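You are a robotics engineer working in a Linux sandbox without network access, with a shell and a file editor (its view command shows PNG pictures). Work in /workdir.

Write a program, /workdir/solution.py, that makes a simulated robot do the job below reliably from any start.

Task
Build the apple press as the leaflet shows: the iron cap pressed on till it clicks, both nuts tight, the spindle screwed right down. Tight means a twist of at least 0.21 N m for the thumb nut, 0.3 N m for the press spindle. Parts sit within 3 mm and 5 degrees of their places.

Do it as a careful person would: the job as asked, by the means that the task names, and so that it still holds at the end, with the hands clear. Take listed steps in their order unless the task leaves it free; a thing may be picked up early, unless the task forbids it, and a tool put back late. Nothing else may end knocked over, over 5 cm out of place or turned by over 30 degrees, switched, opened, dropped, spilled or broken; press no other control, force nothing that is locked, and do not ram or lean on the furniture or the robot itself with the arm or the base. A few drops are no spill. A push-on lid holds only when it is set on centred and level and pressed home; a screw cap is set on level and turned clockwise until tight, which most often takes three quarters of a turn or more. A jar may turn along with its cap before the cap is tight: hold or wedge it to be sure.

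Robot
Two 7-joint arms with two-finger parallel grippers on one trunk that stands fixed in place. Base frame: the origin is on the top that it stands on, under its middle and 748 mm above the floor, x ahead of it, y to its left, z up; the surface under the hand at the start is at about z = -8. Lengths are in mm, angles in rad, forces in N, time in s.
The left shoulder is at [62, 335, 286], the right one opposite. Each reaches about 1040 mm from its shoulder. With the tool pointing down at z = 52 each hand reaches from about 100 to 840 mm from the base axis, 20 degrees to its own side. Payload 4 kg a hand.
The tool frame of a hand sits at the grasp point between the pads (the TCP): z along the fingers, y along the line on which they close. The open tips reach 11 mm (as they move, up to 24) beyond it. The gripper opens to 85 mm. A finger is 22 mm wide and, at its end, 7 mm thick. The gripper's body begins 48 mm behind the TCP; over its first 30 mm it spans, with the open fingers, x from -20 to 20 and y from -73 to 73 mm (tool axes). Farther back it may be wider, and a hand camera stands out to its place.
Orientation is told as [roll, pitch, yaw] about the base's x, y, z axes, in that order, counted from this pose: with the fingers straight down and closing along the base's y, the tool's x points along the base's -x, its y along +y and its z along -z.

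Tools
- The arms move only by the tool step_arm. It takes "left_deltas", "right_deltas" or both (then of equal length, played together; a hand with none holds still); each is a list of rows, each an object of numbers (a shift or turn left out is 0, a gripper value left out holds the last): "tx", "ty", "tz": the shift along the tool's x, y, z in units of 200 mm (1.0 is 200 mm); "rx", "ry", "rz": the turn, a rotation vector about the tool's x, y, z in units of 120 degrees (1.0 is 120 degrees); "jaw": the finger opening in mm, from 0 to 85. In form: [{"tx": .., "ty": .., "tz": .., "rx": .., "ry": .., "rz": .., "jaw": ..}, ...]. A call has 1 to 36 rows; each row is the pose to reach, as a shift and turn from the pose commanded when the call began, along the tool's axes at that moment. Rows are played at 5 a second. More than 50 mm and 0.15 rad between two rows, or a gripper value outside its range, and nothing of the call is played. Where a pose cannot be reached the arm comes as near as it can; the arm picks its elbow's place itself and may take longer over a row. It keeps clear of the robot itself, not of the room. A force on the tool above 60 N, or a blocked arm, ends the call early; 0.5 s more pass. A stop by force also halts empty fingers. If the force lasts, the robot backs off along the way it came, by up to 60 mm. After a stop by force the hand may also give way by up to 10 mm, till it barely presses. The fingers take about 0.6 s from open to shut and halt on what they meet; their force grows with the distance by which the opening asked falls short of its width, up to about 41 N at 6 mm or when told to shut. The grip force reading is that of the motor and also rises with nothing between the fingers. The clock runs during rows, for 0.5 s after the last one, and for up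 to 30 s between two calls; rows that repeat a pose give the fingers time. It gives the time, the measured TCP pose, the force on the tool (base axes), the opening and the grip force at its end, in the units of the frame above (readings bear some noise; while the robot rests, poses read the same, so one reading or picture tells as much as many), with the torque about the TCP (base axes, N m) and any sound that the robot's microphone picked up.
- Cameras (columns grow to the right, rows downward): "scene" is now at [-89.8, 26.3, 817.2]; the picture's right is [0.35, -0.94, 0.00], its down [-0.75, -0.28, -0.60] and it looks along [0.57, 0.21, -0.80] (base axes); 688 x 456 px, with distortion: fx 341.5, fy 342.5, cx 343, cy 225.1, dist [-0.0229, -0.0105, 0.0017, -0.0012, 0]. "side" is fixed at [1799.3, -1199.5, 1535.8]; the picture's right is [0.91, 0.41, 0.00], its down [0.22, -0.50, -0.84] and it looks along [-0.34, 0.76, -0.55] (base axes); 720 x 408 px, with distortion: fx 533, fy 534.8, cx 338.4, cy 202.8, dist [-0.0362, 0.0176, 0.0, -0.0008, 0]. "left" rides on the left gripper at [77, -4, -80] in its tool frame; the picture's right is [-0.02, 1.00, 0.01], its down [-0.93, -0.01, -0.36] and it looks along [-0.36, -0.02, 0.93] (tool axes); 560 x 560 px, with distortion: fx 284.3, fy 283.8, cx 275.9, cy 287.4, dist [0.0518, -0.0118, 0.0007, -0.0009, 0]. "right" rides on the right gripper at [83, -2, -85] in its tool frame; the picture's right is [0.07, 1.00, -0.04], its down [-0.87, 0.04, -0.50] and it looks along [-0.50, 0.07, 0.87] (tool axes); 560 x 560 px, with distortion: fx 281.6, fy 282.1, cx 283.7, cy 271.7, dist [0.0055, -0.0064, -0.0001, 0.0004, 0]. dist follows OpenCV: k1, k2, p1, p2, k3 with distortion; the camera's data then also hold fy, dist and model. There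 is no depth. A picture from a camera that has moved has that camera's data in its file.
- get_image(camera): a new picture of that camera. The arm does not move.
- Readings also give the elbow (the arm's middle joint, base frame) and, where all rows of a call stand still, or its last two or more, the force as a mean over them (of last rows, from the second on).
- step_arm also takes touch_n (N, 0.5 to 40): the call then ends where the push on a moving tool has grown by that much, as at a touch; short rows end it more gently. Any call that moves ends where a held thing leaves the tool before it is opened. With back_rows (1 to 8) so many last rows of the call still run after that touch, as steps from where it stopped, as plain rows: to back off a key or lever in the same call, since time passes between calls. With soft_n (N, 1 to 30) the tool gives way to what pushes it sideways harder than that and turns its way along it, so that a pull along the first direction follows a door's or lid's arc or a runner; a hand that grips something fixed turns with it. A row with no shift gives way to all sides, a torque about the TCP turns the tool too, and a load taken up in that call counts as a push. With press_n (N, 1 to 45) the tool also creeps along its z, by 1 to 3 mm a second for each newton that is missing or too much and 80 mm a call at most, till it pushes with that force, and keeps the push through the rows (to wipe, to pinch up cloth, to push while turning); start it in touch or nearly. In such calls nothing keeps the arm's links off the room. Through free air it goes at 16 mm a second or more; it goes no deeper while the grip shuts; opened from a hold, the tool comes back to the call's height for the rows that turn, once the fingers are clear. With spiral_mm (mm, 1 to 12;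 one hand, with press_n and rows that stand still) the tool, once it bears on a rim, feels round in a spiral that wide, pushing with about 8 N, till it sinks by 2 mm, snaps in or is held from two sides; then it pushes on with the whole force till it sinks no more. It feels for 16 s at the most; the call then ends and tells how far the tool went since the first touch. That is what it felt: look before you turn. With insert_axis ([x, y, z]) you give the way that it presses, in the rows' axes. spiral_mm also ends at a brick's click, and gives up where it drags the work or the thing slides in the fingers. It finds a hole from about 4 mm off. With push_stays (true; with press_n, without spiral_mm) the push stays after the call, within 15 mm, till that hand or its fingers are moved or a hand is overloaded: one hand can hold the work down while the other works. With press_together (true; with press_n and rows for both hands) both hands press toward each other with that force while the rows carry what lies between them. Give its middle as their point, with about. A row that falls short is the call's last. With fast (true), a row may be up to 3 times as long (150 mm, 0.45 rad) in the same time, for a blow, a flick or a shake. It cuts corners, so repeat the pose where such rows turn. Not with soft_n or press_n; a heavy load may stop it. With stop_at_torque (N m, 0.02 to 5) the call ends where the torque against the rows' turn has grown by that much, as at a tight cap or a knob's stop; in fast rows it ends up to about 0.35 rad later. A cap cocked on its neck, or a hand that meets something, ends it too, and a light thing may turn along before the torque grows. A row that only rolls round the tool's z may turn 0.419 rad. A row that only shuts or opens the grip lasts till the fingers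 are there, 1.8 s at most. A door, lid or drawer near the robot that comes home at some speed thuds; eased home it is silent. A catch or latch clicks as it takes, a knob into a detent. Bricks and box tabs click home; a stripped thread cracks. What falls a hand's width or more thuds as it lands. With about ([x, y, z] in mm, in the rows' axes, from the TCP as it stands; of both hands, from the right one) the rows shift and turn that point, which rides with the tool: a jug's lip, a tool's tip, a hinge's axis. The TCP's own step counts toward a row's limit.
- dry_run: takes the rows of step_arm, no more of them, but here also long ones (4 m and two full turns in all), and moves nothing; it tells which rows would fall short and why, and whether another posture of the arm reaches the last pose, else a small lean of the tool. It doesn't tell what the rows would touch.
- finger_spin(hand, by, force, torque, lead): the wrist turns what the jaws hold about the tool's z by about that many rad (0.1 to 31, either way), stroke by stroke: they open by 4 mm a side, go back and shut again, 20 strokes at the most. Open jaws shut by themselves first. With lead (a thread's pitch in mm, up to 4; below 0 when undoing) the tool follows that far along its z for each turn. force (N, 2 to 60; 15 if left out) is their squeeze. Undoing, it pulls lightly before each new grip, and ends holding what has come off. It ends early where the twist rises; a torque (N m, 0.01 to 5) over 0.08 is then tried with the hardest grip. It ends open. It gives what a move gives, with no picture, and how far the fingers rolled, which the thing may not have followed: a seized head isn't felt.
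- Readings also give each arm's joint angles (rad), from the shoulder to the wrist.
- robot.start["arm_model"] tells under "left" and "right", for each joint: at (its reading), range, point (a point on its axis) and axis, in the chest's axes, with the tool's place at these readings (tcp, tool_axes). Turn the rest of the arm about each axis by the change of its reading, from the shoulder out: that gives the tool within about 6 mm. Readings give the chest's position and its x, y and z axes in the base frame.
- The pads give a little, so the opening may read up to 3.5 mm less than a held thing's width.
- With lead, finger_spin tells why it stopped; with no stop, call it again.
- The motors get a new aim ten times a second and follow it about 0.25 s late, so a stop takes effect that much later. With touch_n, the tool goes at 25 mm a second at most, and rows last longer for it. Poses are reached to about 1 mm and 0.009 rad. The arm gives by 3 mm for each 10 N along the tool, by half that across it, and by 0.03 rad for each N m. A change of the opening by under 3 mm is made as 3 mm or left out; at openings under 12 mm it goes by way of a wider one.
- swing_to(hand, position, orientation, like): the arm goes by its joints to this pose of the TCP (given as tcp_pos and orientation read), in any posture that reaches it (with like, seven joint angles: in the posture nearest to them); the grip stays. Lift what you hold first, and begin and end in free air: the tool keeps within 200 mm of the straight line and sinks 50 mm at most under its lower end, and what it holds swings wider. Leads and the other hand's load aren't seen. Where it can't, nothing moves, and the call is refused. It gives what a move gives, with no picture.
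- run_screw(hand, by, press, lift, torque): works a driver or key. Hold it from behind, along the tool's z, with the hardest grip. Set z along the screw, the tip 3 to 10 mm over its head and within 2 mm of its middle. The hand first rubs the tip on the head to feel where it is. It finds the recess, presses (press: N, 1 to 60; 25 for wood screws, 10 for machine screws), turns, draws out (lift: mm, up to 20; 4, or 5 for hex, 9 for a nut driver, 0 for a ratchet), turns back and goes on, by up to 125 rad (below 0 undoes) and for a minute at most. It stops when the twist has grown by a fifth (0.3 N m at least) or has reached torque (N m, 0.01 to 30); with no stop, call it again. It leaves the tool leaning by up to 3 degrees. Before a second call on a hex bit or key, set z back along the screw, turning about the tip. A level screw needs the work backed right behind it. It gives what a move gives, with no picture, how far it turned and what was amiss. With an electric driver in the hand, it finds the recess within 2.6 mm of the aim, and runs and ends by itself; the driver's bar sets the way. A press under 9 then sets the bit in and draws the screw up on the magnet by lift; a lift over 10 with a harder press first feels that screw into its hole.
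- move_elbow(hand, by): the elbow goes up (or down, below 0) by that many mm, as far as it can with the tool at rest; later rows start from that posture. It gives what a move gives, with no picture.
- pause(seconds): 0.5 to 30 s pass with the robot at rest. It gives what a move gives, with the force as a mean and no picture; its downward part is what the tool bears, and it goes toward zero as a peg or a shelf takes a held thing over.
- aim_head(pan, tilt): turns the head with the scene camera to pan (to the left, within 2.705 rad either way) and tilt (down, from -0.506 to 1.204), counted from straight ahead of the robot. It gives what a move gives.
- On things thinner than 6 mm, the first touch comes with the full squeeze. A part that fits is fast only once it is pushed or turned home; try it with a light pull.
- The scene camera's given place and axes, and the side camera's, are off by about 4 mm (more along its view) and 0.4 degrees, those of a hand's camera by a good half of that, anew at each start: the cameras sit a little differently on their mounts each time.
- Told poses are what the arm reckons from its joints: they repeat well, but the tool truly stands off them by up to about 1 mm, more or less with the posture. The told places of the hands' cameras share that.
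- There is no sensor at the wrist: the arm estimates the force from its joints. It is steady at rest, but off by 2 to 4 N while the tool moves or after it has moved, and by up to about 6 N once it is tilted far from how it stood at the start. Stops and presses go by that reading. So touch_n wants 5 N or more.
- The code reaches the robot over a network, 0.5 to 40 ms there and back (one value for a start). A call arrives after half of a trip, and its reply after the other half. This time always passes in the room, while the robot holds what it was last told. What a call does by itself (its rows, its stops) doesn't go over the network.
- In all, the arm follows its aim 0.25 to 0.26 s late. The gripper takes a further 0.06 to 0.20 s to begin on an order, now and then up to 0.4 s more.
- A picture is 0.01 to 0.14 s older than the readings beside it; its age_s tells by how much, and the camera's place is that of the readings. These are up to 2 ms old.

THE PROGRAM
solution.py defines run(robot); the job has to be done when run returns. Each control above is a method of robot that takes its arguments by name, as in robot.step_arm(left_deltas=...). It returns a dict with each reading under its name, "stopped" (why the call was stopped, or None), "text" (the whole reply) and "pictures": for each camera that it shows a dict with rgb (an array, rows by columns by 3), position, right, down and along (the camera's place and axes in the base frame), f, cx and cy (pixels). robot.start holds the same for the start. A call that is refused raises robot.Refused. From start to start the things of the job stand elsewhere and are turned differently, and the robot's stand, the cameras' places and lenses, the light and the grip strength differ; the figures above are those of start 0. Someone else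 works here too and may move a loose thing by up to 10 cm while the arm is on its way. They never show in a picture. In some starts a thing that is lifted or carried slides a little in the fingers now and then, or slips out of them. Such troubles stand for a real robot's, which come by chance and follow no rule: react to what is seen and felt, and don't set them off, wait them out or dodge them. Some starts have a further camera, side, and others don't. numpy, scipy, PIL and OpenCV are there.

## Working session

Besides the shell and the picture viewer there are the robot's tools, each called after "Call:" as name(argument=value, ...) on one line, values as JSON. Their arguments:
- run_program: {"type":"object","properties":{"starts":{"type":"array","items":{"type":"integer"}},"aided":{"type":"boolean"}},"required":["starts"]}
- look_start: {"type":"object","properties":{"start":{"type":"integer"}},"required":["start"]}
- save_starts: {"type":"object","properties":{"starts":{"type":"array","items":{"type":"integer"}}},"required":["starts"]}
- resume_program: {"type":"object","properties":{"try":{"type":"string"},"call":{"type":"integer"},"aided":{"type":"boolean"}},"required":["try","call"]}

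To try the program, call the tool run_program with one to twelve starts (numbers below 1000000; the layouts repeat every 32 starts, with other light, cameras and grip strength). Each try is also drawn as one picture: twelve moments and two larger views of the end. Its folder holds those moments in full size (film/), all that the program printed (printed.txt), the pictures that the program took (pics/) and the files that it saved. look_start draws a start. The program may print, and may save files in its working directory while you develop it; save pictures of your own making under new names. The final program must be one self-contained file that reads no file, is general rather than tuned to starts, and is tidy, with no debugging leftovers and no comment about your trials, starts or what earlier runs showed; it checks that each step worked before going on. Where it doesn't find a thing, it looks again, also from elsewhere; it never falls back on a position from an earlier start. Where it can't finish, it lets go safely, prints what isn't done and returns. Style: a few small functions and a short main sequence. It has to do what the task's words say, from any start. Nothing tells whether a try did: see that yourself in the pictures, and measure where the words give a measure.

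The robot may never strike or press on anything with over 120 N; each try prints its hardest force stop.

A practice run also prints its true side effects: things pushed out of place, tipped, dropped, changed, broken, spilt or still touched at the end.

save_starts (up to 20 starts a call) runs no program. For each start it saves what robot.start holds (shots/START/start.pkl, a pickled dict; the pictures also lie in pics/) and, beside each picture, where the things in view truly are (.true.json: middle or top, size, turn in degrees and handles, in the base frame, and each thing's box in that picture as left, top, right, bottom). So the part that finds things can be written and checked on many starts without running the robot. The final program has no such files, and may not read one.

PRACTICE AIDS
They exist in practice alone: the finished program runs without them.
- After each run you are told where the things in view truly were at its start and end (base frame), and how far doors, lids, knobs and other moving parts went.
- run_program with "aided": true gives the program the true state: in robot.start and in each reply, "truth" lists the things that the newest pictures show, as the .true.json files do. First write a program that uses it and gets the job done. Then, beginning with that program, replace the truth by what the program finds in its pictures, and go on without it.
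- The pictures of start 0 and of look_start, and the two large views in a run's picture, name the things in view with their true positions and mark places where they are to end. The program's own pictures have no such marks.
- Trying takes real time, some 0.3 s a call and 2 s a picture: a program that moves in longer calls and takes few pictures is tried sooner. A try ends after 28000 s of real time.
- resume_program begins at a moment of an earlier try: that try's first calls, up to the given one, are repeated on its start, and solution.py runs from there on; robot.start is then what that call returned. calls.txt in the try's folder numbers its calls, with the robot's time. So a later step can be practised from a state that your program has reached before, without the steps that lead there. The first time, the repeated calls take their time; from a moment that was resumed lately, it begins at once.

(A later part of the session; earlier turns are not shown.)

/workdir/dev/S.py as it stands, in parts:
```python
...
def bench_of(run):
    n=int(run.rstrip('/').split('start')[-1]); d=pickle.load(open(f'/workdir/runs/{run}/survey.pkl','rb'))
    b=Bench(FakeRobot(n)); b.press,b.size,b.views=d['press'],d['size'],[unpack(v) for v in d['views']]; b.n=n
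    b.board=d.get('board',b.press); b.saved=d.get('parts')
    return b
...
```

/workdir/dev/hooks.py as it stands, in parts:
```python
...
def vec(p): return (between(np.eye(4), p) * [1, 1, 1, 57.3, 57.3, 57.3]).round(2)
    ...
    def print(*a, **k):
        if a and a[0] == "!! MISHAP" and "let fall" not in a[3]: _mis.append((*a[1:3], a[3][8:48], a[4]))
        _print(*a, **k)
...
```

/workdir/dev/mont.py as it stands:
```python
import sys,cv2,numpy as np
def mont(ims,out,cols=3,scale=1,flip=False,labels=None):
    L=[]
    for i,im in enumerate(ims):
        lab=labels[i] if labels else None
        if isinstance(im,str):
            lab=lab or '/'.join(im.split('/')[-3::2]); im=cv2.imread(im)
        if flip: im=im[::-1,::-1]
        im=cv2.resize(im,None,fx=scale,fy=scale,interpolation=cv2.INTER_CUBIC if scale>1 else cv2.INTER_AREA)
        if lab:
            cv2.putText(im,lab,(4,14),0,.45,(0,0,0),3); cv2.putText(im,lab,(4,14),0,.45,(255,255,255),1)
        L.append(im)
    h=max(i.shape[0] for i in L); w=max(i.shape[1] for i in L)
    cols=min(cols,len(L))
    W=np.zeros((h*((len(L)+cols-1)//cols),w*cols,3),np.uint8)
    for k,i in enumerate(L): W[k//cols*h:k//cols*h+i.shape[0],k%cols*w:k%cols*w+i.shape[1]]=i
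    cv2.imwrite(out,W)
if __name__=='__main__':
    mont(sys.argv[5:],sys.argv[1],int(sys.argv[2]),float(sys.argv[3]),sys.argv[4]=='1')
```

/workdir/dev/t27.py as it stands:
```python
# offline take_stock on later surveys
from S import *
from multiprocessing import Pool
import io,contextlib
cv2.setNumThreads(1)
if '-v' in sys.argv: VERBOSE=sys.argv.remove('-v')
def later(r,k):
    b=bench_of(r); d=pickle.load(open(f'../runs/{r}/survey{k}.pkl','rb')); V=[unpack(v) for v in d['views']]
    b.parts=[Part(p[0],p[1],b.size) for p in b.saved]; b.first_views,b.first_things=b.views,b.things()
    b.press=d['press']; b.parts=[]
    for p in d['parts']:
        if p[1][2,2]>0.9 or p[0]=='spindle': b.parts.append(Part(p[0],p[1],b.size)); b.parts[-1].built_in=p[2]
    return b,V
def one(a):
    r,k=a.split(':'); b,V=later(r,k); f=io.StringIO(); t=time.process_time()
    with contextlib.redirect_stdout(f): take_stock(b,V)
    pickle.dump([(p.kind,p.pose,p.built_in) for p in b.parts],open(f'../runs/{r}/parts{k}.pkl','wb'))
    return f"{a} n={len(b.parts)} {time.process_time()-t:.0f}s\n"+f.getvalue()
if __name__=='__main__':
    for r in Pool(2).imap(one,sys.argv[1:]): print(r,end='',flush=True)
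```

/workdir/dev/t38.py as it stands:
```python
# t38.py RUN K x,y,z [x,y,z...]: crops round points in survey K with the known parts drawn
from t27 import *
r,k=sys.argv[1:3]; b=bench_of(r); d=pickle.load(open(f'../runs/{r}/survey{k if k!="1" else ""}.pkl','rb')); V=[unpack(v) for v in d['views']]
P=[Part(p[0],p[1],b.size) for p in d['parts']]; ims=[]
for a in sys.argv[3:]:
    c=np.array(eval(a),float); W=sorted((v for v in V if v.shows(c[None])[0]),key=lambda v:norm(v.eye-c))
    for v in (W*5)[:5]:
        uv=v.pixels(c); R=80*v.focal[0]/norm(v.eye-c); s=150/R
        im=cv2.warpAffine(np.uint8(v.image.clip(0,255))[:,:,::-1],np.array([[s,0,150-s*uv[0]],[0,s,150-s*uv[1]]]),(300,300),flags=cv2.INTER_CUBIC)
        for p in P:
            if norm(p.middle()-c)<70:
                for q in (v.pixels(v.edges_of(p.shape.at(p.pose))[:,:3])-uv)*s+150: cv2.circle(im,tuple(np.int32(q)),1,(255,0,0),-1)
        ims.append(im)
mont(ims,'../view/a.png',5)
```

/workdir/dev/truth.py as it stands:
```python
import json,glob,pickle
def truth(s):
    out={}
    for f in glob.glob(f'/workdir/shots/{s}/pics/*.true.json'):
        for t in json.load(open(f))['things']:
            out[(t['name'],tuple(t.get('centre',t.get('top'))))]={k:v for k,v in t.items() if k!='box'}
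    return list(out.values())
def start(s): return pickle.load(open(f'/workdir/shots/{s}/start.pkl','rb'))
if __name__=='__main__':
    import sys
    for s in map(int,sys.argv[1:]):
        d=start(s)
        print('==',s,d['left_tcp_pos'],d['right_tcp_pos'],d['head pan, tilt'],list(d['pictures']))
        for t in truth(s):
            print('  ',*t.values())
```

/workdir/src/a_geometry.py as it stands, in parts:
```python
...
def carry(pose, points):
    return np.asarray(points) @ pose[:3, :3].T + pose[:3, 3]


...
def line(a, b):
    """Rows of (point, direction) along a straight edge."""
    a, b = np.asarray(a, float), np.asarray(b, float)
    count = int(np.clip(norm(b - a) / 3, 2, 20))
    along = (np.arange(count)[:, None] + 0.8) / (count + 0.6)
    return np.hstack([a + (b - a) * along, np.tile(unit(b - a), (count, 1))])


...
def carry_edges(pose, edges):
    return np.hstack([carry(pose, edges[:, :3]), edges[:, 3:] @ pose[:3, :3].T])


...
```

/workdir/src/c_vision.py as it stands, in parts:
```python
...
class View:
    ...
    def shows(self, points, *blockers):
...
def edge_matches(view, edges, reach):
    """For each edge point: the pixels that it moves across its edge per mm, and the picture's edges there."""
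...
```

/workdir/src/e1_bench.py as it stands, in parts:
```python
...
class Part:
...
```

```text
                                                                                                                                                                                                                                                                                                                                                                                                                                                                                                                                                                                                                                                                                                                                                                                                                                                                                                                                                                                                                                                                                                                                                                                                                                                                                                                                                                                                                                                                                                                                                                                                                                                                                                                                                                                                                                                                                                                                                                             
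SUMMARY [(14, 2, "the cap slipped out of the fingers')", 1187.7), (15, 1, 'the fingers met something beside the bea', 1330.6), (15, 2, 'the fingers met something beside the bea', 1433.9), (15, 3, 'the fingers met something beside the bea', 1515.8), (15, 4, 'the fingers met something beside the bea', 1629.7), (15, 5, 'the fingers met something beside the bea', 1733.9)] [(201.9, 'FALL ring'), (460.6, 'FALL stave'), (743.0, 'FALL stave'), (1089.8, 'FALL cap'), (1187.7, 'stopped in row 7 (left hand): the held thing left '), (1311.7, 'heard: snap'), (15, 'GAVE UP beam')] cpu 777 real 4569 MB 314

start 109: the program ran to its end; ended at 2046 s after 968 calls; force stops 0; side effects: none; picture: runs/029_start109/film.png
truly, at the start (base frame, mm): oak stave middle [277.0, -197.0, 62.0], turned -148.0 degrees; oak stave middle [321.0, -188.0, 62.0], turned 40.0 degrees; oak stave middle [353.0, -158.0, 62.0], turned 43.0 degrees; oak stave middle [385.0, -128.0, 62.0], turned -137.0 degrees; oak stave middle [410.0, -83.0, 62.0], turned -136.0 degrees; oak stave middle [204.0, -133.0, 62.0], turned -150.0 degrees; oak stave middle [252.0, -115.0, 62.0], turned -137.0 degrees; oak stave middle [284.0, -85.0, 62.0], turned -134.0 degrees; oak stave middle [303.0, -31.0, 62.0], turned -119.0 degrees; oak stave middle [348.0, -25.0, 62.0], turned 46.0 degrees; drain ring middle [704.0, 135.0, 11.0], turned 7.0 degrees; spout sieve middle [683.0, 45.0, 28.0], turned -146.0 degrees; basket hoop middle [607.0, 216.0, 15.0], turned -118.0 degrees; wooden plunger middle [658.0, 431.0, 58.0], turned 145.0 degrees; cross beam middle [336.0, -259.0, 18.0], turned 44.0 degrees; iron cap middle [853.0, 211.0, 14.0], turned 169.0 degrees
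truly, at the end (base frame, mm): oak stave middle [544.0, 48.0, 89.0], turned -101.0 degrees; oak stave middle [469.0, 13.0, 89.0], turned -29.0 degrees; oak stave middle [447.0, 37.0, 89.0], turned 115.0 degrees; oak stave middle [529.0, 20.0, 89.0], turned 42.0 degrees; oak stave middle [459.0, 96.0, 89.0], turned 43.0 degrees; oak stave middle [500.0, 7.0, 89.0], turned 7.0 degrees; oak stave middle [540.0, 80.0, 89.0], turned 115.0 degrees; oak stave middle [519.0, 103.0, 89.0], turned 151.0 degrees; oak stave middle [443.0, 68.0, 89.0], turned -101.0 degrees; oak stave middle [487.0, 109.0, 89.0], turned 7.0 degrees; drain ring middle [494.0, 57.0, 38.0], turned -90.0 degrees; spout sieve middle [802.0, 136.0, 23.0], turned -46.0 degrees; basket hoop middle [495.0, 58.0, 138.0], turned -12.0 degrees; wooden plunger middle [494.0, 58.0, 98.0], turned 156.0 degrees; cross beam middle [493.0, 57.0, 183.0], turned 42.0 degrees; iron cap middle [494.0, 58.0, 152.0], turned -119.0 degrees
                                                                                                                                                                                                                                                                                                                                                                                                                                                                                                                                                                                                                                                                                                                                                                                                                                                                                                                                                                                                                                                                                                                                                                                                                                                                                                                                                                                                                                                  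                                                                                                                                                                                                                                                                                                                                                                                                                                                                                                                                                                                                                                                                               
SUMMARY [(0, 2, "the sieve does not go into its place')", 346.1), (0, 3, "the sieve does not go into its place')", 603.8), (0, 4, "the sieve does not go into its place')", 756.3), (0, 5, "the sieve does not go into its place')", 913.8)] [(162.7, 'FALL sieve'), (0, 'GAVE UP sieve'), (950.7, 'FALL ring'), (1177.9, 'FALL stave'), (1547.5, 'FALL hoop'), (1683.5, 'FALL plunger'), (1806.2, 'heard: snap'), (1858.6, 'FALL nut')] cpu 453 real 4347 MB 305

start 115: the program ran to its end; ended at 2077 s after 928 calls; force stops 0; side effects: none; picture: runs/029_start115/film.png
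truly, at the start (base frame, mm): oak stave middle [752.0, -259.0, 60.0], turned -51.0 degrees; oak stave middle [700.0, -236.0, 60.0], turned -54.0 degrees; oak stave middle [695.0, -188.0, 60.0], turned -51.0 degrees; oak stave middle [667.0, -152.0, 60.0], turned -51.0 degrees; oak stave middle [626.0, -132.0, 60.0], turned -42.0 degrees; oak stave middle [670.0, -325.0, 60.0], turned -51.0 degrees; oak stave middle [642.0, -289.0, 60.0], turned -51.0 degrees; oak stave middle [622.0, -232.0, 60.0], turned -36.0 degrees; oak stave middle [585.0, -217.0, 60.0], turned 133.0 degrees; oak stave middle [556.0, -181.0, 60.0], turned -51.0 degrees; drain ring middle [504.0, 247.0, 7.0], turned -110.0 degrees; spout sieve middle [519.0, 147.0, 24.0], turned -53.0 degrees; basket hoop middle [231.0, 37.0, 8.0], turned 100.0 degrees; wooden plunger middle [217.0, 215.0, 61.0], turned -114.0 degrees; cross beam middle [721.0, -112.0, 13.0], turned -25.0 degrees; iron cap middle [374.0, 313.0, 10.0], turned 40.0 degrees
truly, at the end (base frame, mm): oak stave middle [535.0, -21.0, 87.0], turned -87.0 degrees; oak stave middle [463.0, 26.0, 87.0], turned -159.0 degrees; oak stave middle [500.0, -74.0, 87.0], turned 21.0 degrees; oak stave middle [524.0, 10.0, 87.0], turned -51.0 degrees; oak stave middle [428.0, -26.0, 87.0], turned -87.0 degrees; oak stave middle [495.0, 28.0, 87.0], turned 165.0 degrees; oak stave middle [526.0, -53.0, 87.0], turned -123.0 degrees; oak stave middle [437.0, 6.0, 87.0], turned 57.0 degrees; oak stave middle [467.0, -76.0, 87.0], turned -15.0 degrees; oak stave middle [440.0, -57.0, 87.0], turned -51.0 degrees; drain ring middle [483.0, -25.0, 35.0], turned -2.0 degrees; spout sieve middle [550.0, 31.0, 52.0], turned -51.0 degrees; basket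 hoop middle [482.0, -24.0, 139.0], turned 138.0 degrees; wooden plunger middle [482.0, -23.0, 97.0], turned 141.0 degrees; cross beam middle [482.0, -23.0, 186.0], turned -51.0 degrees; iron cap middle [482.0, -23.0, 153.0], turned 166.0 degrees
                                                                                                                                                                                                                                                                                                                                                                                                                                                                                                                                                                                                                                                                                                                                                                                                                                                                                                                                                                                                                                                                                                                                                                                                                                                                                                                                                                                                                                                                                                                                                                                                                                                                                                                                                                                                                                                                                                                                                                                                                                                                               
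SUMMARY [(11, 1, "no free way for the arm')", 1026.8), (18, 2, "no loose spindle is to be seen')", 1593.6), (18, 3, 'the spindle cannot be gripped where it l', 1758.3), (18, 4, "no loose spindle is to be seen')", 1871.4), (18, 5, 'the spindle cannot be gripped where it l', 2034.1)] [(168.8, 'FALL sieve'), (313.2, 'FALL stave'), (506.5, 'FALL stave'), (736.4, 'FALL stave'), (1251.0, 'heard: snap'), (1321.3, 'FALL nut'), (1511.5, 'FALL spindle'), (18, 'GAVE UP spindle')] cpu 1154 real 5489 MB 320

start 116: the program ran to its end; ended at 1658 s after 769 calls; force stops 0; side effects: press nut0 was dropped, not set down; picture: runs/029_start116/film.png
truly, at the start (base frame, mm): oak stave middle [576.0, -108.0, 56.0], turned -92.0 degrees; oak stave middle [549.0, -66.0, 56.0], turned -106.0 degrees; oak stave middle [559.0, -2.0, 56.0], turned 97.0 degrees; oak stave middle [577.0, 23.0, 56.0], turned -92.0 degrees; oak stave middle [557.0, 84.0, 56.0], turned -88.0 degrees; oak stave middle [477.0, -107.0, 56.0], turned -90.0 degrees; oak stave middle [453.0, -62.0, 56.0], turned -101.0 degrees; oak stave middle [478.0, -20.0, 56.0], turned -90.0 degrees; oak stave middle [478.0, 24.0, 56.0], turned -90.0 degrees; oak stave middle [452.0, 55.0, 56.0], turned -98.0 degrees; drain ring middle [645.0, 442.0, 6.0], turned -43.0 degrees; spout sieve middle [653.0, 337.0, 22.0], turned -93.0 degrees; basket hoop middle [360.0, 479.0, 6.0], turned 80.0 degrees; wooden plunger middle [373.0, 628.0, 52.0], turned 35.0 degrees; cross beam middle [670.0, -7.0, 12.0], turned -83.0 degrees; iron cap middle [692.0, 593.0, 9.0], turned -35.0 degrees
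truly, at the end (base frame, mm): oak stave middle [569.0, 228.0, 82.0], turned 90.0 degrees; oak stave middle [533.0, 179.0, 82.0], turned -162.0 degrees; oak stave middle [501.0, 180.0, 82.0], turned 162.0 degrees; oak stave middle [503.0, 275.0, 82.0], turned 18.0 degrees; oak stave middle [469.0, 228.0, 82.0], turned 90.0 degrees; oak stave middle [559.0, 198.0, 82.0], turned -126.0 degrees; oak stave middle [559.0, 258.0, 82.0], turned -54.0 degrees; oak stave middle [533.0, 275.0, 82.0], turned -18.0 degrees; oak stave middle [476.0, 199.0, 82.0], turned -55.0 degrees; oak stave middle [477.0, 258.0, 82.0], turned -126.0 degrees; drain ring middle [518.0, 226.0, 32.0], turned -167.0 degrees; spout sieve middle [601.0, 228.0, 49.0], turned 90.0 degrees; basket hoop middle [518.0, 228.0, 132.0], turned 162.0 degrees; wooden plunger middle [519.0, 228.0, 92.0], turned -173.0 degrees; cross beam middle [519.0, 229.0, 176.0], turned -90.0 degrees; iron cap middle [519.0, 228.0, 145.0], turned -17.0 degrees
                                                                                                                                                                                                                                                                                                                                                                                                                                                                                                                                                                                                                                                                                                                                                                                                                                                                                                                                                                                                                                                                                                                                                                                                                                                                                                                                                                                                                               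                                                                                                                                                                                                                                                                                                                                                                                                                                                                                                                                                                                                                                                  
SUMMARY [(15, 1, "the beam slipped out of the fingers')", 942.3), (17, 2, "the nut cannot be gripped where it lies'", 1176.3), (17, 3, "the nut cannot be gripped where it lies'", 1284.5), (17, 4, "the nut cannot be gripped where it lies'", 1458.9), (17, 5, "no loose nut is to be seen')", 1564.4)] [(207.6, 'FALL ring'), (681.0, 'FALL hoop'), (925.9, 'heard: snap'), (942.3, 'stopped in row 4 (left hand): the held thing left '), (1086.8, 'FALL nut'), (17, 'GAVE UP nut')] cpu 756 real 4604 MB 319

start 117: the program ran to its end; ended at 2828 s after 1198 calls; force stops 0; side effects: none; picture: runs/029_start117/film.png
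truly, at the start (base frame, mm): oak stave middle [530.0, -61.0, 68.0], turned -99.0 degrees; oak stave middle [524.0, -20.0, 68.0], turned -97.0 degrees; oak stave middle [541.0, 31.0, 68.0], turned -85.0 degrees; oak stave middle [517.0, 77.0, 68.0], turned -77.0 degrees; oak stave middle [532.0, 122.0, 68.0], turned -85.0 degrees; oak stave middle [420.0, -73.0, 68.0], turned -101.0 degrees; oak stave middle [441.0, -24.0, 68.0], turned -85.0 degrees; oak stave middle [437.0, 21.0, 68.0], turned -85.0 degrees; oak stave middle [433.0, 67.0, 68.0], turned -85.0 degrees; oak stave middle [429.0, 112.0, 68.0], turned -85.0 degrees; drain ring middle [582.0, 594.0, 15.0], turned -121.0 degrees; spout sieve middle [585.0, 405.0, 32.0], turned 84.0 degrees; basket hoop middle [378.0, 459.0, 19.0], turned -1.0 degrees; wooden plunger middle [283.0, 655.0, 69.0], turned -53.0 degrees; cross beam middle [659.0, -29.0, 22.0], turned -142.0 degrees; iron cap middle [630.0, 491.0, 18.0], turned -136.0 degrees
truly, at the end (base frame, mm): oak stave middle [498.0, 258.0, 96.0], turned -120.0 degrees; oak stave middle [492.0, 320.0, 96.0], turned 131.0 degrees; oak stave middle [464.0, 337.0, 96.0], turned -13.0 degrees; oak stave middle [412.0, 250.0, 96.0], turned -49.0 degrees; oak stave middle [405.0, 313.0, 96.0], turned -121.0 degrees; oak stave middle [505.0, 290.0, 96.0], turned -85.0 degrees; oak stave middle [473.0, 236.0, 96.0], turned 23.0 degrees; oak stave middle [440.0, 233.0, 96.0], turned -12.0 degrees; oak stave middle [431.0, 334.0, 96.0], turned 24.0 degrees; oak stave middle [398.0, 280.0, 96.0], turned 96.0 degrees; drain ring middle [453.0, 285.0, 43.0], turned -122.0 degrees; spout sieve middle [539.0, 293.0, 60.0], turned -85.0 degrees; basket hoop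 middle [452.0, 286.0, 147.0], turned 131.0 degrees; wooden plunger middle [453.0, 285.0, 105.0], turned -115.0 degrees; cross beam middle [453.0, 285.0, 194.0], turned -84.0 degrees; iron cap middle [453.0, 285.0, 161.0], turned 25.0 degrees
                                                                                                                                                                                                                                                                                                                                                                                                                                                                                                                                                                                                                                                                                                                                                                                                                                                                                                                                                                                                                                                                                                                                                                                                                                                                                                                                                                                                                                                                                                                                                                                                                                                                                                                                                                                                                                                                                                                                                                                                                                                                                                       
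SUMMARY [(17, 2, "the nut cannot be brought to its place')", 1434.9), (17, 3, "the nut cannot be brought to its place')", 1955.3), (17, 4, "the nut cannot be brought to its place')", 2449.0), (17, 5, "the nut slipped out of the fingers')", 2776.5)] [(390.6, 'FALL stave'), (605.9, 'FALL plunger'), (722.6, 'heard: snap'), (737.9, 'FALL beam'), (886.3, 'FALL nut'), (2776.5, 'stopped in row 7 (right hand): the held thing left'), (17, 'GAVE UP nut')] cpu 1724 real 6832 MB 319

start 118: the program ran to its end; ended at 1702 s after 767 calls; force stops 0; side effects: none; picture: runs/029_start118/film.png
truly, at the start (base frame, mm): oak stave middle [763.0, -202.0, 59.0], turned -45.0 degrees; oak stave middle [733.0, -130.0, 59.0], turned -45.0 degrees; oak stave middle [687.0, -143.0, 59.0], turned -57.0 degrees; oak stave middle [655.0, -100.0, 59.0], turned -42.0 degrees; oak stave middle [640.0, -59.0, 59.0], turned -43.0 degrees; oak stave middle [693.0, -248.0, 59.0], turned 139.0 degrees; oak stave middle [663.0, -218.0, 59.0], turned -48.0 degrees; oak stave middle [623.0, -206.0, 59.0], turned -64.0 degrees; oak stave middle [584.0, -166.0, 59.0], turned -42.0 degrees; oak stave middle [572.0, -128.0, 59.0], turned -45.0 degrees; drain ring middle [407.0, 265.0, 10.0], turned -110.0 degrees; spout sieve middle [512.0, 171.0, 27.0], turned -56.0 degrees; basket hoop middle [293.0, 122.0, 14.0], turned -88.0 degrees; wooden plunger middle [157.0, 241.0, 56.0], turned -30.0 degrees; cross beam middle [756.0, -54.0, 16.0], turned -42.0 degrees; iron cap middle [361.0, 322.0, 13.0], turned 46.0 degrees
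truly, at the end (base frame, mm): oak stave middle [521.0, 45.0, 85.0], turned 135.0 degrees; oak stave middle [530.0, -13.0, 85.0], turned 64.0 degrees; oak stave middle [508.0, -36.0, 85.0], turned -153.0 degrees; oak stave middle [443.0, 31.0, 85.0], turned 63.0 degrees; oak stave middle [436.0, 1.0, 85.0], turned -80.0 degrees; oak stave middle [535.0, 17.0, 85.0], turned -81.0 degrees; oak stave middle [492.0, 57.0, 85.0], turned 171.0 degrees; oak stave middle [463.0, 52.0, 85.0], turned -153.0 degrees; oak stave middle [477.0, -41.0, 85.0], turned 171.0 degrees; oak stave middle [450.0, -26.0, 85.0], turned -45.0 degrees; drain ring middle [487.0, 9.0, 36.0], turned 161.0 degrees; spout sieve middle [543.0, 67.0, 52.0], turned 135.0 degrees; basket hoop middle [487.0, 9.0, 133.0], turned -13.0 degrees; wooden plunger middle [487.0, 9.0, 95.0], turned -129.0 degrees; cross beam middle [485.0, 9.0, 177.0], turned -45.0 degrees; iron cap middle [487.0, 9.0, 146.0], turned 83.0 degrees
                                                                                                                                                                                                                                                                                                                                                                                                                                                                                                                                                                                                                                                                                                                                                                                                                                                                                                                                                                                                                                                                                                                                                                                                                                                                                                                                                                                                                                                  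                                                                                                                                                                                                                                                                                                                                                                                                                                                                                                                                                                                                                                                                       
SUMMARY [(18, 1, "the spindle is no longer where it was')", 1229.3), (18, 2, "no loose spindle is to be seen')", 1318.9), (18, 3, "no loose spindle is to be seen')", 1429.6), (18, 4, "no loose spindle is to be seen')", 1545.7), (18, 5, 'the spindle is not where it seemed to be', 1690.7)] [(341.3, 'FALL stave'), (483.3, 'FALL stave'), (749.6, 'FALL plunger'), (969.0, 'heard: snap'), (1023.4, 'FALL nut'), (18, 'GAVE UP spindle')] cpu 1012 real 5032 MB 316

start 119: the program ran to its end; ended at 1636 s after 754 calls; force stops 0; side effects: press hoop was dropped, not set down; picture: runs/029_start119/film.png
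truly, at the start (base frame, mm): oak stave middle [820.0, -221.0, 57.0], turned 140.0 degrees; oak stave middle [797.0, -177.0, 57.0], turned -45.0 degrees; oak stave middle [738.0, -168.0, 57.0], turned -33.0 degrees; oak stave middle [706.0, -141.0, 57.0], turned -37.0 degrees; oak stave middle [691.0, -100.0, 57.0], turned -43.0 degrees; oak stave middle [731.0, -305.0, 57.0], turned -34.0 degrees; oak stave middle [724.0, -240.0, 57.0], turned -57.0 degrees; oak stave middle [668.0, -250.0, 57.0], turned 154.0 degrees; oak stave middle [633.0, -218.0, 57.0], turned -44.0 degrees; oak stave middle [627.0, -154.0, 57.0], turned -52.0 degrees; drain ring middle [461.0, 239.0, 6.0], turned 162.0 degrees; spout sieve middle [544.0, 142.0, 23.0], turned 135.0 degrees; basket hoop middle [361.0, 76.0, 10.0], turned -168.0 degrees; wooden plunger middle [194.0, 226.0, 52.0], turned 0.0 degrees; cross beam middle [899.0, -187.0, 12.0], turned -32.0 degrees; iron cap middle [337.0, 294.0, 9.0], turned 177.0 degrees
truly, at the end (base frame, mm): oak stave middle [564.0, 4.0, 84.0], turned 137.0 degrees; oak stave middle [535.0, 18.0, 84.0], turned -7.0 degrees; oak stave middle [553.0, -79.0, 84.0], turned 29.0 degrees; oak stave middle [522.0, -85.0, 84.0], turned -8.0 degrees; oak stave middle [478.0, -44.0, 84.0], turned -79.0 degrees; oak stave middle [580.0, -23.0, 84.0], turned -79.0 degrees; oak stave middle [575.0, -56.0, 84.0], turned -115.0 degrees; oak stave middle [504.0, 12.0, 84.0], turned -151.0 degrees; oak stave middle [482.0, -11.0, 84.0], turned 65.0 degrees; oak stave middle [494.0, -71.0, 84.0], turned 137.0 degrees; drain ring middle [529.0, -33.0, 33.0], turned 78.0 degrees; spout sieve middle [587.0, 28.0, 50.0], turned 137.0 degrees; basket hoop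 middle [321.0, 58.0, 10.0], turned -62.0 degrees; wooden plunger middle [530.0, -33.0, 94.0], turned -36.0 degrees; cross beam middle [884.0, -197.0, 12.0], turned -59.0 degrees; iron cap middle [530.0, -33.0, 147.0], turned -128.0 degrees
                                                                                                                                                                                                                                                                                                                                                                                                                                                                                                                                                                                                                                                                                                                                                                                                                                                                                                                                                                                                                                                                                                                                                                                                                                                                                                                                                                                                                                                                                                                                                                                                                                                                                                                                                                                                                                                                                                                            
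SUMMARY [(12, 2, 'the hoop cannot be gripped where it lies', 758.5), (12, 3, 'the hoop cannot be gripped where it lies', 884.5), (12, 4, "the fingers missed the hoop')", 1010.0), (12, 5, 'the hoop cannot be gripped where it lies', 1103.0), (15, 2, 'the beam cannot be gripped where it lies', 1329.8), (15, 3, 'the beam cannot be gripped where it lies', 1440.2), (15, 4, 'the beam cannot be gripped where it lies', 1525.3), (15, 5, 'the beam cannot be gripped where it lies', 1596.1)] [(198.8, 'FALL ring'), (654.8, 'FALL hoop'), (12, 'GAVE UP hoop'), (1203.2, 'heard: snap'), (1224.2, 'FALL beam'), (15, 'GAVE UP beam')] cpu 1636 real 6068 MB 325

start 120: the program ran to its end; ended at 1284 s after 600 calls; force stops 0; side effects: none; picture: runs/029_start120/film.png
truly, at the start (base frame, mm): oak stave middle [589.0, -167.0, 67.0], turned -83.0 degrees; oak stave middle [584.0, -122.0, 67.0], turned -83.0 degrees; oak stave middle [562.0, -89.0, 67.0], turned -80.0 degrees; oak stave middle [552.0, -23.0, 67.0], turned -93.0 degrees; oak stave middle [567.0, 12.0, 67.0], turned 97.0 degrees; oak stave middle [487.0, -179.0, 67.0], turned -83.0 degrees; oak stave middle [502.0, -118.0, 67.0], turned -99.0 degrees; oak stave middle [460.0, -93.0, 67.0], turned -86.0 degrees; oak stave middle [471.0, -45.0, 67.0], turned -83.0 degrees; oak stave middle [447.0, -9.0, 67.0], turned -90.0 degrees; drain ring middle [555.0, 379.0, 15.0], turned 155.0 degrees; spout sieve middle [607.0, 302.0, 32.0], turned 99.0 degrees; basket hoop middle [349.0, 345.0, 19.0], turned 71.0 degrees; wooden plunger middle [315.0, 533.0, 68.0], turned -129.0 degrees; cross beam middle [666.0, -78.0, 22.0], turned 79.0 degrees; iron cap middle [636.0, 487.0, 18.0], turned 153.0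 degrees
truly, at the end (base frame, mm): oak stave middle [536.0, 178.0, 95.0], turned 97.0 degrees; oak stave middle [522.0, 207.0, 95.0], turned -47.0 degrees; oak stave middle [494.0, 223.0, 95.0], turned 169.0 degrees; oak stave middle [445.0, 135.0, 95.0], turned -47.0 degrees; oak stave middle [431.0, 164.0, 95.0], turned -82.0 degrees; oak stave middle [530.0, 146.0, 95.0], turned 61.0 degrees; oak stave middle [506.0, 123.0, 95.0], turned -154.0 degrees; oak stave middle [473.0, 119.0, 95.0], turned -11.0 degrees; oak stave middle [461.0, 219.0, 95.0], turned -155.0 degrees; oak stave middle [438.0, 197.0, 95.0], turned -119.0 degrees; drain ring middle [484.0, 171.0, 43.0], turned 160.0 degrees; spout sieve middle [570.0, 181.0, 60.0], turned 97.0 degrees; basket hoop middle [484.0, 172.0, 146.0], turned -87.0 degrees; wooden plunger middle [485.0, 171.0, 104.0], turned 107.0 degrees; cross beam middle [484.0, 171.0, 192.0], turned 97.0 degrees; iron cap middle [485.0, 171.0, 159.0], turned 48.0 degrees
                                                                                                                                                                                                                                                                                                                                                                                                                                                                                                                                                                                                                                                                                                                                                                                                                                                                                                                                                                                                                                                                                                                                                                                                                                                                                                                                                                                                                        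                                                                                                                                                                                                                                                                                                                                                                                                                                                                                                                                                                                                                                                                                                                                                                                                                                                                                                                                                                                         
SUMMARY [] [(207.7, 'FALL ring'), (388.5, 'FALL stave'), (743.4, 'FALL plunger'), (830.8, 'FALL cap'), (956.0, 'heard: snap'), (1085.6, 'FALL spindle')] cpu 502 real 3276 MB 322

start 121: the program ran to its end; ended at 1194 s after 592 calls; force stops 0; side effects: none; picture: runs/029_start121/film.png
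truly, at the start (base frame, mm): oak stave middle [543.0, -120.0, 64.0], turned -104.0 degrees; oak stave middle [568.0, -81.0, 64.0], turned 88.0 degrees; oak stave middle [548.0, -42.0, 64.0], turned -83.0 degrees; oak stave middle [569.0, 6.0, 64.0], turned -90.0 degrees; oak stave middle [569.0, 50.0, 64.0], turned -90.0 degrees; oak stave middle [449.0, -136.0, 64.0], turned -102.0 degrees; oak stave middle [469.0, -81.0, 64.0], turned -90.0 degrees; oak stave middle [469.0, -37.0, 64.0], turned -90.0 degrees; oak stave middle [469.0, 7.0, 64.0], turned -90.0 degrees; oak stave middle [448.0, 45.0, 64.0], turned -101.0 degrees; drain ring middle [659.0, 484.0, 14.0], turned -136.0 degrees; spout sieve middle [661.0, 320.0, 30.0], turned -90.0 degrees; basket hoop middle [398.0, 458.0, 18.0], turned 66.0 degrees; wooden plunger middle [398.0, 582.0, 65.0], turned 44.0 degrees; cross beam middle [700.0, -121.0, 20.0], turned 128.0 degrees; iron cap middle [673.0, 574.0, 17.0], turned -89.0 degrees
truly, at the end (base frame, mm): oak stave middle [549.0, 181.0, 91.0], turned 54.0 degrees; oak stave middle [550.0, 241.0, 91.0], turned -54.0 degrees; oak stave middle [525.0, 260.0, 91.0], turned 160.0 degrees; oak stave middle [493.0, 260.0, 91.0], turned -163.0 degrees; oak stave middle [458.0, 212.0, 91.0], turned 89.0 degrees; oak stave middle [559.0, 211.0, 91.0], turned -91.0 degrees; oak stave middle [524.0, 162.0, 91.0], turned 17.0 degrees; oak stave middle [492.0, 163.0, 91.0], turned 161.0 degrees; oak stave middle [467.0, 182.0, 91.0], turned -55.0 degrees; oak stave middle [467.0, 242.0, 91.0], turned 53.0 degrees; drain ring middle [510.0, 210.0, 40.0], turned 108.0 degrees; spout sieve middle [592.0, 210.0, 57.0], turned -91.0 degrees; basket hoop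 middle [508.0, 211.0, 140.0], turned 15.0 degrees; wooden plunger middle [509.0, 211.0, 100.0], turned 8.0 degrees; cross beam middle [508.0, 211.0, 185.0], turned 89.0 degrees; iron cap middle [509.0, 211.0, 153.0], turned 1.0 degrees
                                                                                                                                                                                                                                                                                                                                                                                                                                                                                                                                                                                                                                                                                                                                                                                                                                                                                                                                                                                                                                                                                                                                                                                                                                                                                                                                                                                                                                                                                                                                                                                                                                                                                                                                                                                                                                                                                                                                                                                                                                                                                                                                                                                                                                                   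                                                                                                                                                                                           
SUMMARY [] [(188.3, 'FALL ring'), (432.2, 'FALL stave'), (801.1, 'heard: snap'), (825.7, 'FALL beam'), (977.6, 'FALL nut')] cpu 445 real 3082 MB 319

start 122: the program ran to its end; ended at 2183 s after 986 calls; force stops 0; side effects: press stave9 was dropped, not set down; picture: runs/029_start122/film.png
truly, at the start (base frame, mm): oak stave middle [775.0, -242.0, 59.0], turned -51.0 degrees; oak stave middle [727.0, -221.0, 59.0], turned -61.0 degrees; oak stave middle [714.0, -175.0, 59.0], turned -48.0 degrees; oak stave middle [683.0, -142.0, 59.0], turned -48.0 degrees; oak stave middle [653.0, -109.0, 59.0], turned -48.0 degrees; oak stave middle [693.0, -330.0, 59.0], turned -50.0 degrees; oak stave middle [668.0, -278.0, 59.0], turned -48.0 degrees; oak stave middle [638.0, -245.0, 59.0], turned -48.0 degrees; oak stave middle [607.0, -212.0, 59.0], turned -48.0 degrees; oak stave middle [577.0, -178.0, 59.0], turned -48.0 degrees; drain ring middle [498.0, 233.0, 7.0], turned -18.0 degrees; spout sieve middle [532.0, 141.0, 24.0], turned -40.0 degrees; basket hoop middle [396.0, 138.0, 11.0], turned -125.0 degrees; wooden plunger middle [141.0, 106.0, 54.0], turned 88.0 degrees; cross beam middle [851.0, -252.0, 12.0], turned 145.0 degrees; iron cap middle [366.0, 315.0, 10.0], turned -54.0 degrees
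truly, at the end (base frame, mm): oak stave middle [775.0, -242.0, 59.0], turned -51.0 degrees; oak stave middle [515.0, -76.0, 86.0], turned -156.0 degrees; oak stave middle [446.0, -2.0, 86.0], turned -120.0 degrees; oak stave middle [440.0, -34.0, 86.0], turned 96.0 degrees; oak stave middle [454.0, -64.0, 86.0], turned 132.0 degrees; oak stave middle [693.0, -330.0, 59.0], turned -50.0 degrees; oak stave middle [491.0, -31.0, 74.0], turned 174.0 degrees; oak stave middle [482.0, -82.0, 86.0], turned -12.0 degrees; oak stave middle [582.0, -1.0, 42.0], turned -72.0 degrees; oak stave middle [467.0, -221.0, 4.0], turned 118.0 degrees; drain ring middle [492.0, -28.0, 34.0], turned 146.0 degrees; spout sieve middle [556.0, 30.0, 51.0], turned -48.0 degrees; basket hoop middle [396.0, 138.0, 11.0], turned -125.0 degrees; wooden plunger middle [141.0, 106.0, 54.0], turned 88.0 degrees; cross beam middle [851.0, -253.0, 12.0], turned 145.0 degrees; iron cap middle [366.0, 315.0, 10.0], turned -54.0 degrees
                                                                                                                                                                                                                                                                                                                                                                                                                                                                                                                                                                                                                                                                                                                                                                                                                                                                                                                                                                                                                                                                                                                                                                                                                                                                                                                                                                                                                                  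                                                                                                                                                                                                                                                                                                                                                                                                                              
SUMMARY [(7, 2, 'the stave cannot be gripped where it lie', 953.1), (7, 3, 'the stave cannot be gripped where it lie', 1108.7), (7, 4, 'the stave cannot be gripped where it lie', 1291.8), (7, 5, 'the stave cannot be gripped where it lie', 1458.9), (8, 1, 'the stave cannot be gripped where it lie', 1491.0), (8, 2, 'the stave cannot be gripped where it lie', 1671.7), (8, 3, "the stave is no longer where it was')", 1869.2), (8, 4, "the stave is not where it seemed to be')", 2017.1), (8, 5, "the stave is not where it seemed to be')", 2174.1)] [(209.4, 'FALL ring'), (374.3, 'FALL stave'), (538.6, 'FALL stave'), (798.9, 'FALL stave'), (7, 'GAVE UP stave'), (8, 'GAVE UP stave')] cpu 2056 real 6901 MB 376
```

```bash
cd /workdir/runs; grep "found beam" 029_start108/printed.txt; grep -A3 "== beam" 029_start108/printed.txt | cut -c1-130 | head -24; echo ----118; grep "spindle\|survey\|studied" 029_start118/printed.txt | cut -c1-130 | head -40; cd ../dev;  python3 t38.py 029_start108 1 598,-263,6; cp ../view/a.png ../view/b.png
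```

```text
       found beam 0.57 0.67 [ 598. -262.    7.] [-0.  0.  1.] next 0
== beam right 0 0 0.0 True
       pregrasp [ 1.46 -0.7  -0.18 -0.05  0.22  0.12] (0.81, 172)
1330.6 at [ 0.29  0.61  5.75  0.38  0.17 -0.08] f [-1.1  0.1  8.1] t [0.44 0.15 0.14] o 46.8 1.5 []
!! MISHAP 15 1 Failed('the fingers met something beside the beam') 1330.6 []
--
== beam right 0 0 0.0 True
       pregrasp [-0.45  0.23  0.1   0.02 -0.2  -0.15] (0.82, 171)
1433.9 at [ 0.09  0.26  6.05  0.17 -0.17 -0.31] f [ 3.6 -0.4  1.4] t [0.08 0.51 0.05] o 45.6 0.4 ["stopped in row 2 (right hand): 
!! MISHAP 15 2 Failed('the fingers met something beside the beam') 1433.9 ["stopped in row 2 (right hand): the force on the tool c
--
== beam right 0 0 0.0 True
       pregrasp [ 0.39 -0.58 -0.15 -0.03  0.16  0.05] (0.81, 172)
1515.8 at [0.3  1.36 5.23 0.82 0.28 0.37] f [-1.5  0.7  8.9] t [0.26 0.28 0.12] o 46.0 1.5 []
!! MISHAP 15 3 Failed('the fingers met something beside the beam') 1515.8 []
--
== beam right 0 0 0.0 True
       pregrasp [-0.7   0.17 -0.01 -0.   -0.23 -0.17] (0.81, 171)
1629.7 at [0.21 0.12 6.19 0.12 0.04 0.06] f [ 2.2 -2.2  0.4] t [0.41 0.4  0.16] o 45.2 0.0 ["stopped in row 2 (right hand): the fo
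!! MISHAP 15 4 Failed('the fingers met something beside the beam') 1629.7 ["stopped in row 2 (right hand): the force on the tool c
--
== beam left 30 30 1.0 True
       pregrasp [-0.66  0.38  0.04 -0.03  0.06  0.01] (0.78, 136)
1733.9 at [-0.1  -0.02  9.23 -0.17 -0.23  0.04] f [0.3 2.6 0.4] t [-0.25 -0.1  -0.03] o 45.2 0.0 ["stopped in row 2 (left hand): t
!! MISHAP 15 5 Failed('the fingers met something beside the beam') 1733.9 ["stopped in row 2 (left hand): the force on the tool ch
----118
       found spindle 0.32 0.73 [279. 317.  16.] [-0.06  0.99  0.09] next 0.24
   [survey1]
       gone spindle 0.31 [278.95 317.59  15.61]
       found spindle 0.31 0.73 [279. 318.  16.] [-0.06  0.99  0.09] next 0
   [survey2]
       gone spindle 0.33 [279.22 317.65  15.63]
       found spindle 0.33 0.73 [279. 318.  16.] [-0.06  0.99  0.09] next 0
   [survey3]
       gone spindle 0.28 [278.99 317.35  15.52]
       found spindle 0.29 0.73 [279. 317.  16.] [-0.06  0.99  0.09] next 0
   [survey4]
       studied [312. 230.  42.] [-0.51  0.81 -0.3 ] 0.41
       gone spindle 0.31 [278.41 317.31  15.6 ]
       found spindle 0.31 0.77 [278. 317.  16.] [-0.06  0.99  0.09] next 0
   [survey5]
       studied [279. 317.  16.] [-0.06  0.99  0.09] 0.34
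== spindle right 3 85 1.7 True
!! MISHAP 18 1 Failed('the spindle is no longer where it was') 1229.3 []
       gone spindle 0.18 [279.03 317.32  15.61]
   [survey6]
!! MISHAP 18 2 Failed('no loose spindle is to be seen') 1318.9 []
   [survey7]
!! MISHAP 18 3 Failed('no loose spindle is to be seen') 1429.6 []
   [survey8]
!! MISHAP 18 4 Failed('no loose spindle is to be seen') 1545.7 []
       found spindle 0.2 0.67 [278. 318.  16.] [-0.06  0.99  0.09] next 0.11
   [survey9]
       studied [279. 317.  16.] [-0.06  0.99  0.09] 0.2
!! MISHAP 18 5 Failed('the spindle is not where it seemed to be') 1690.7 []
!! GAVE UP 18 spindle
SUMMARY [(18, 1, "the spindle is no longer where it was')", 1229.3), (18, 2, "no loose spindle is to be seen')", 1318.9), (18, 3, 
```

View /workdir/view/b.png

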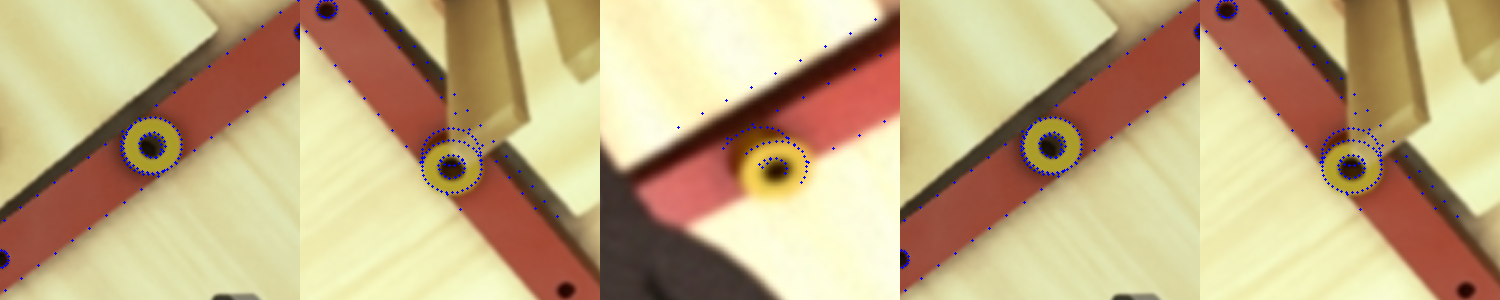

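```bash
cd /workdir/dev; cat > t49.py <<'E'
from S import *
def prof(b,mk):
    o=[]; D=np.arange(-30,30.1,.5)
    for d in D:
        E=carry_edges(b.board,mk(d)*np.repeat([b.size,1],3)); f=[]
        for v,m in zip(b.views,M):
            e=E[m]
            if len(e):
                sl,of,st=edge_matches(v,e,1); f.append((st*np.exp(-.5*(of/.6)**2)).max(1))
        o.append(np.concatenate(f).mean())
    return D[np.argmax(o)],max(o)
for r in sys.argv[1:]:
    b=bench_of(r); out=[]
    for base,mk in ((203,lambda d:line((203+d,-350,0),(203+d,350,0))),(-135,lambda d:line((-135+d,-350,0),(-135+d,350,0))),(398,lambda d:line((-110,398+d,0),(180,398+d,0))),(-394,lambda d:line((-110,-394+d,0),(180,-394+d,0)))):
        M=[v.shows(carry(b.board,mk(0)[:,:3]*b.size)) for v in b.views]; d,s=prof(b,mk); out.append(f'{base+d:7.1f}({s:.2f})')
    print(r,round(b.size,3),*out,flush=True)
E
python3 t49.py 029_start108 029_start69 029_start109 029_start115 029_start116 029_start117 029_start118 029_start120 028_start60 028_start61; python3 - <<'E'
from S import *
b=bench_of('029_start108'); p=[Part(q[0],q[1],b.size) for q in b.saved if q[0]=='beam'][0]; print(vec(inv(b.board)@p.pose)/b.size)
E
grep -A2 "== spindle" ../runs/029_start118/printed.txt | cut -c1-100; grep -h -A1 "== spindle" ../runs/02[589]*/printed.txt | grep pregrasp | sed 's/.*(\(0[.0-9]*\),.*/\1/' | sort | tr '\n' ' '
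```

```text
029_start108 0.962   204.5(0.52)  -134.5(0.56)   398.0(0.39)  -399.0(0.53)
029_start69 0.935   203.5(0.77)  -134.5(0.73)   398.5(0.51)  -399.0(0.33)
029_start109 0.954   204.5(0.70)  -134.5(0.65)   399.0(0.64)  -400.0(0.38)
029_start115 0.995   204.5(0.65)  -134.5(0.70)   399.0(0.49)  -400.0(0.42)
029_start116 0.944   204.5(0.78)  -134.5(0.61)   400.0(0.52)  -399.5(0.39)
029_start117 0.994   203.5(0.47)  -134.5(0.60)   399.0(0.35)  -399.5(0.35)
029_start118 0.926   204.0(0.73)  -134.5(0.72)   399.0(0.34)  -399.5(0.31)
029_start120 0.982   204.0(0.47)  -134.5(0.63)   400.0(0.28)  -398.5(0.37)
028_start60 0.99   204.0(0.55)  -135.0(0.54)   399.5(0.46)  -398.5(0.41)
028_start61 0.998   204.0(0.64)  -135.0(0.73)   399.0(0.42)  -399.5(0.55)
[ 134.51 -423.72  -11.43   -0.      0.    184.86]
== spindle right 3 85 1.7 True
       pregrasp [ 0.11  2.27 -0.7   2.2  -0.35  0.33] (0.31, 129)
!! MISHAP 18 1 Failed('the spindle is no longer where it was') 1229.3 []
0.31 0.32 0.35 0.38 0.39 0.39 0.39 0.42 0.42 0.42 0.42 0.43 0.44 0.44 0.45 0.45 0.45 0.46 0.47 0.48 0.49 0.5 0.5 0.52 0.52 0.55 0.56 0.56 0.57 0.58 0.59 0.61 0.62 0.63 0.64 
```

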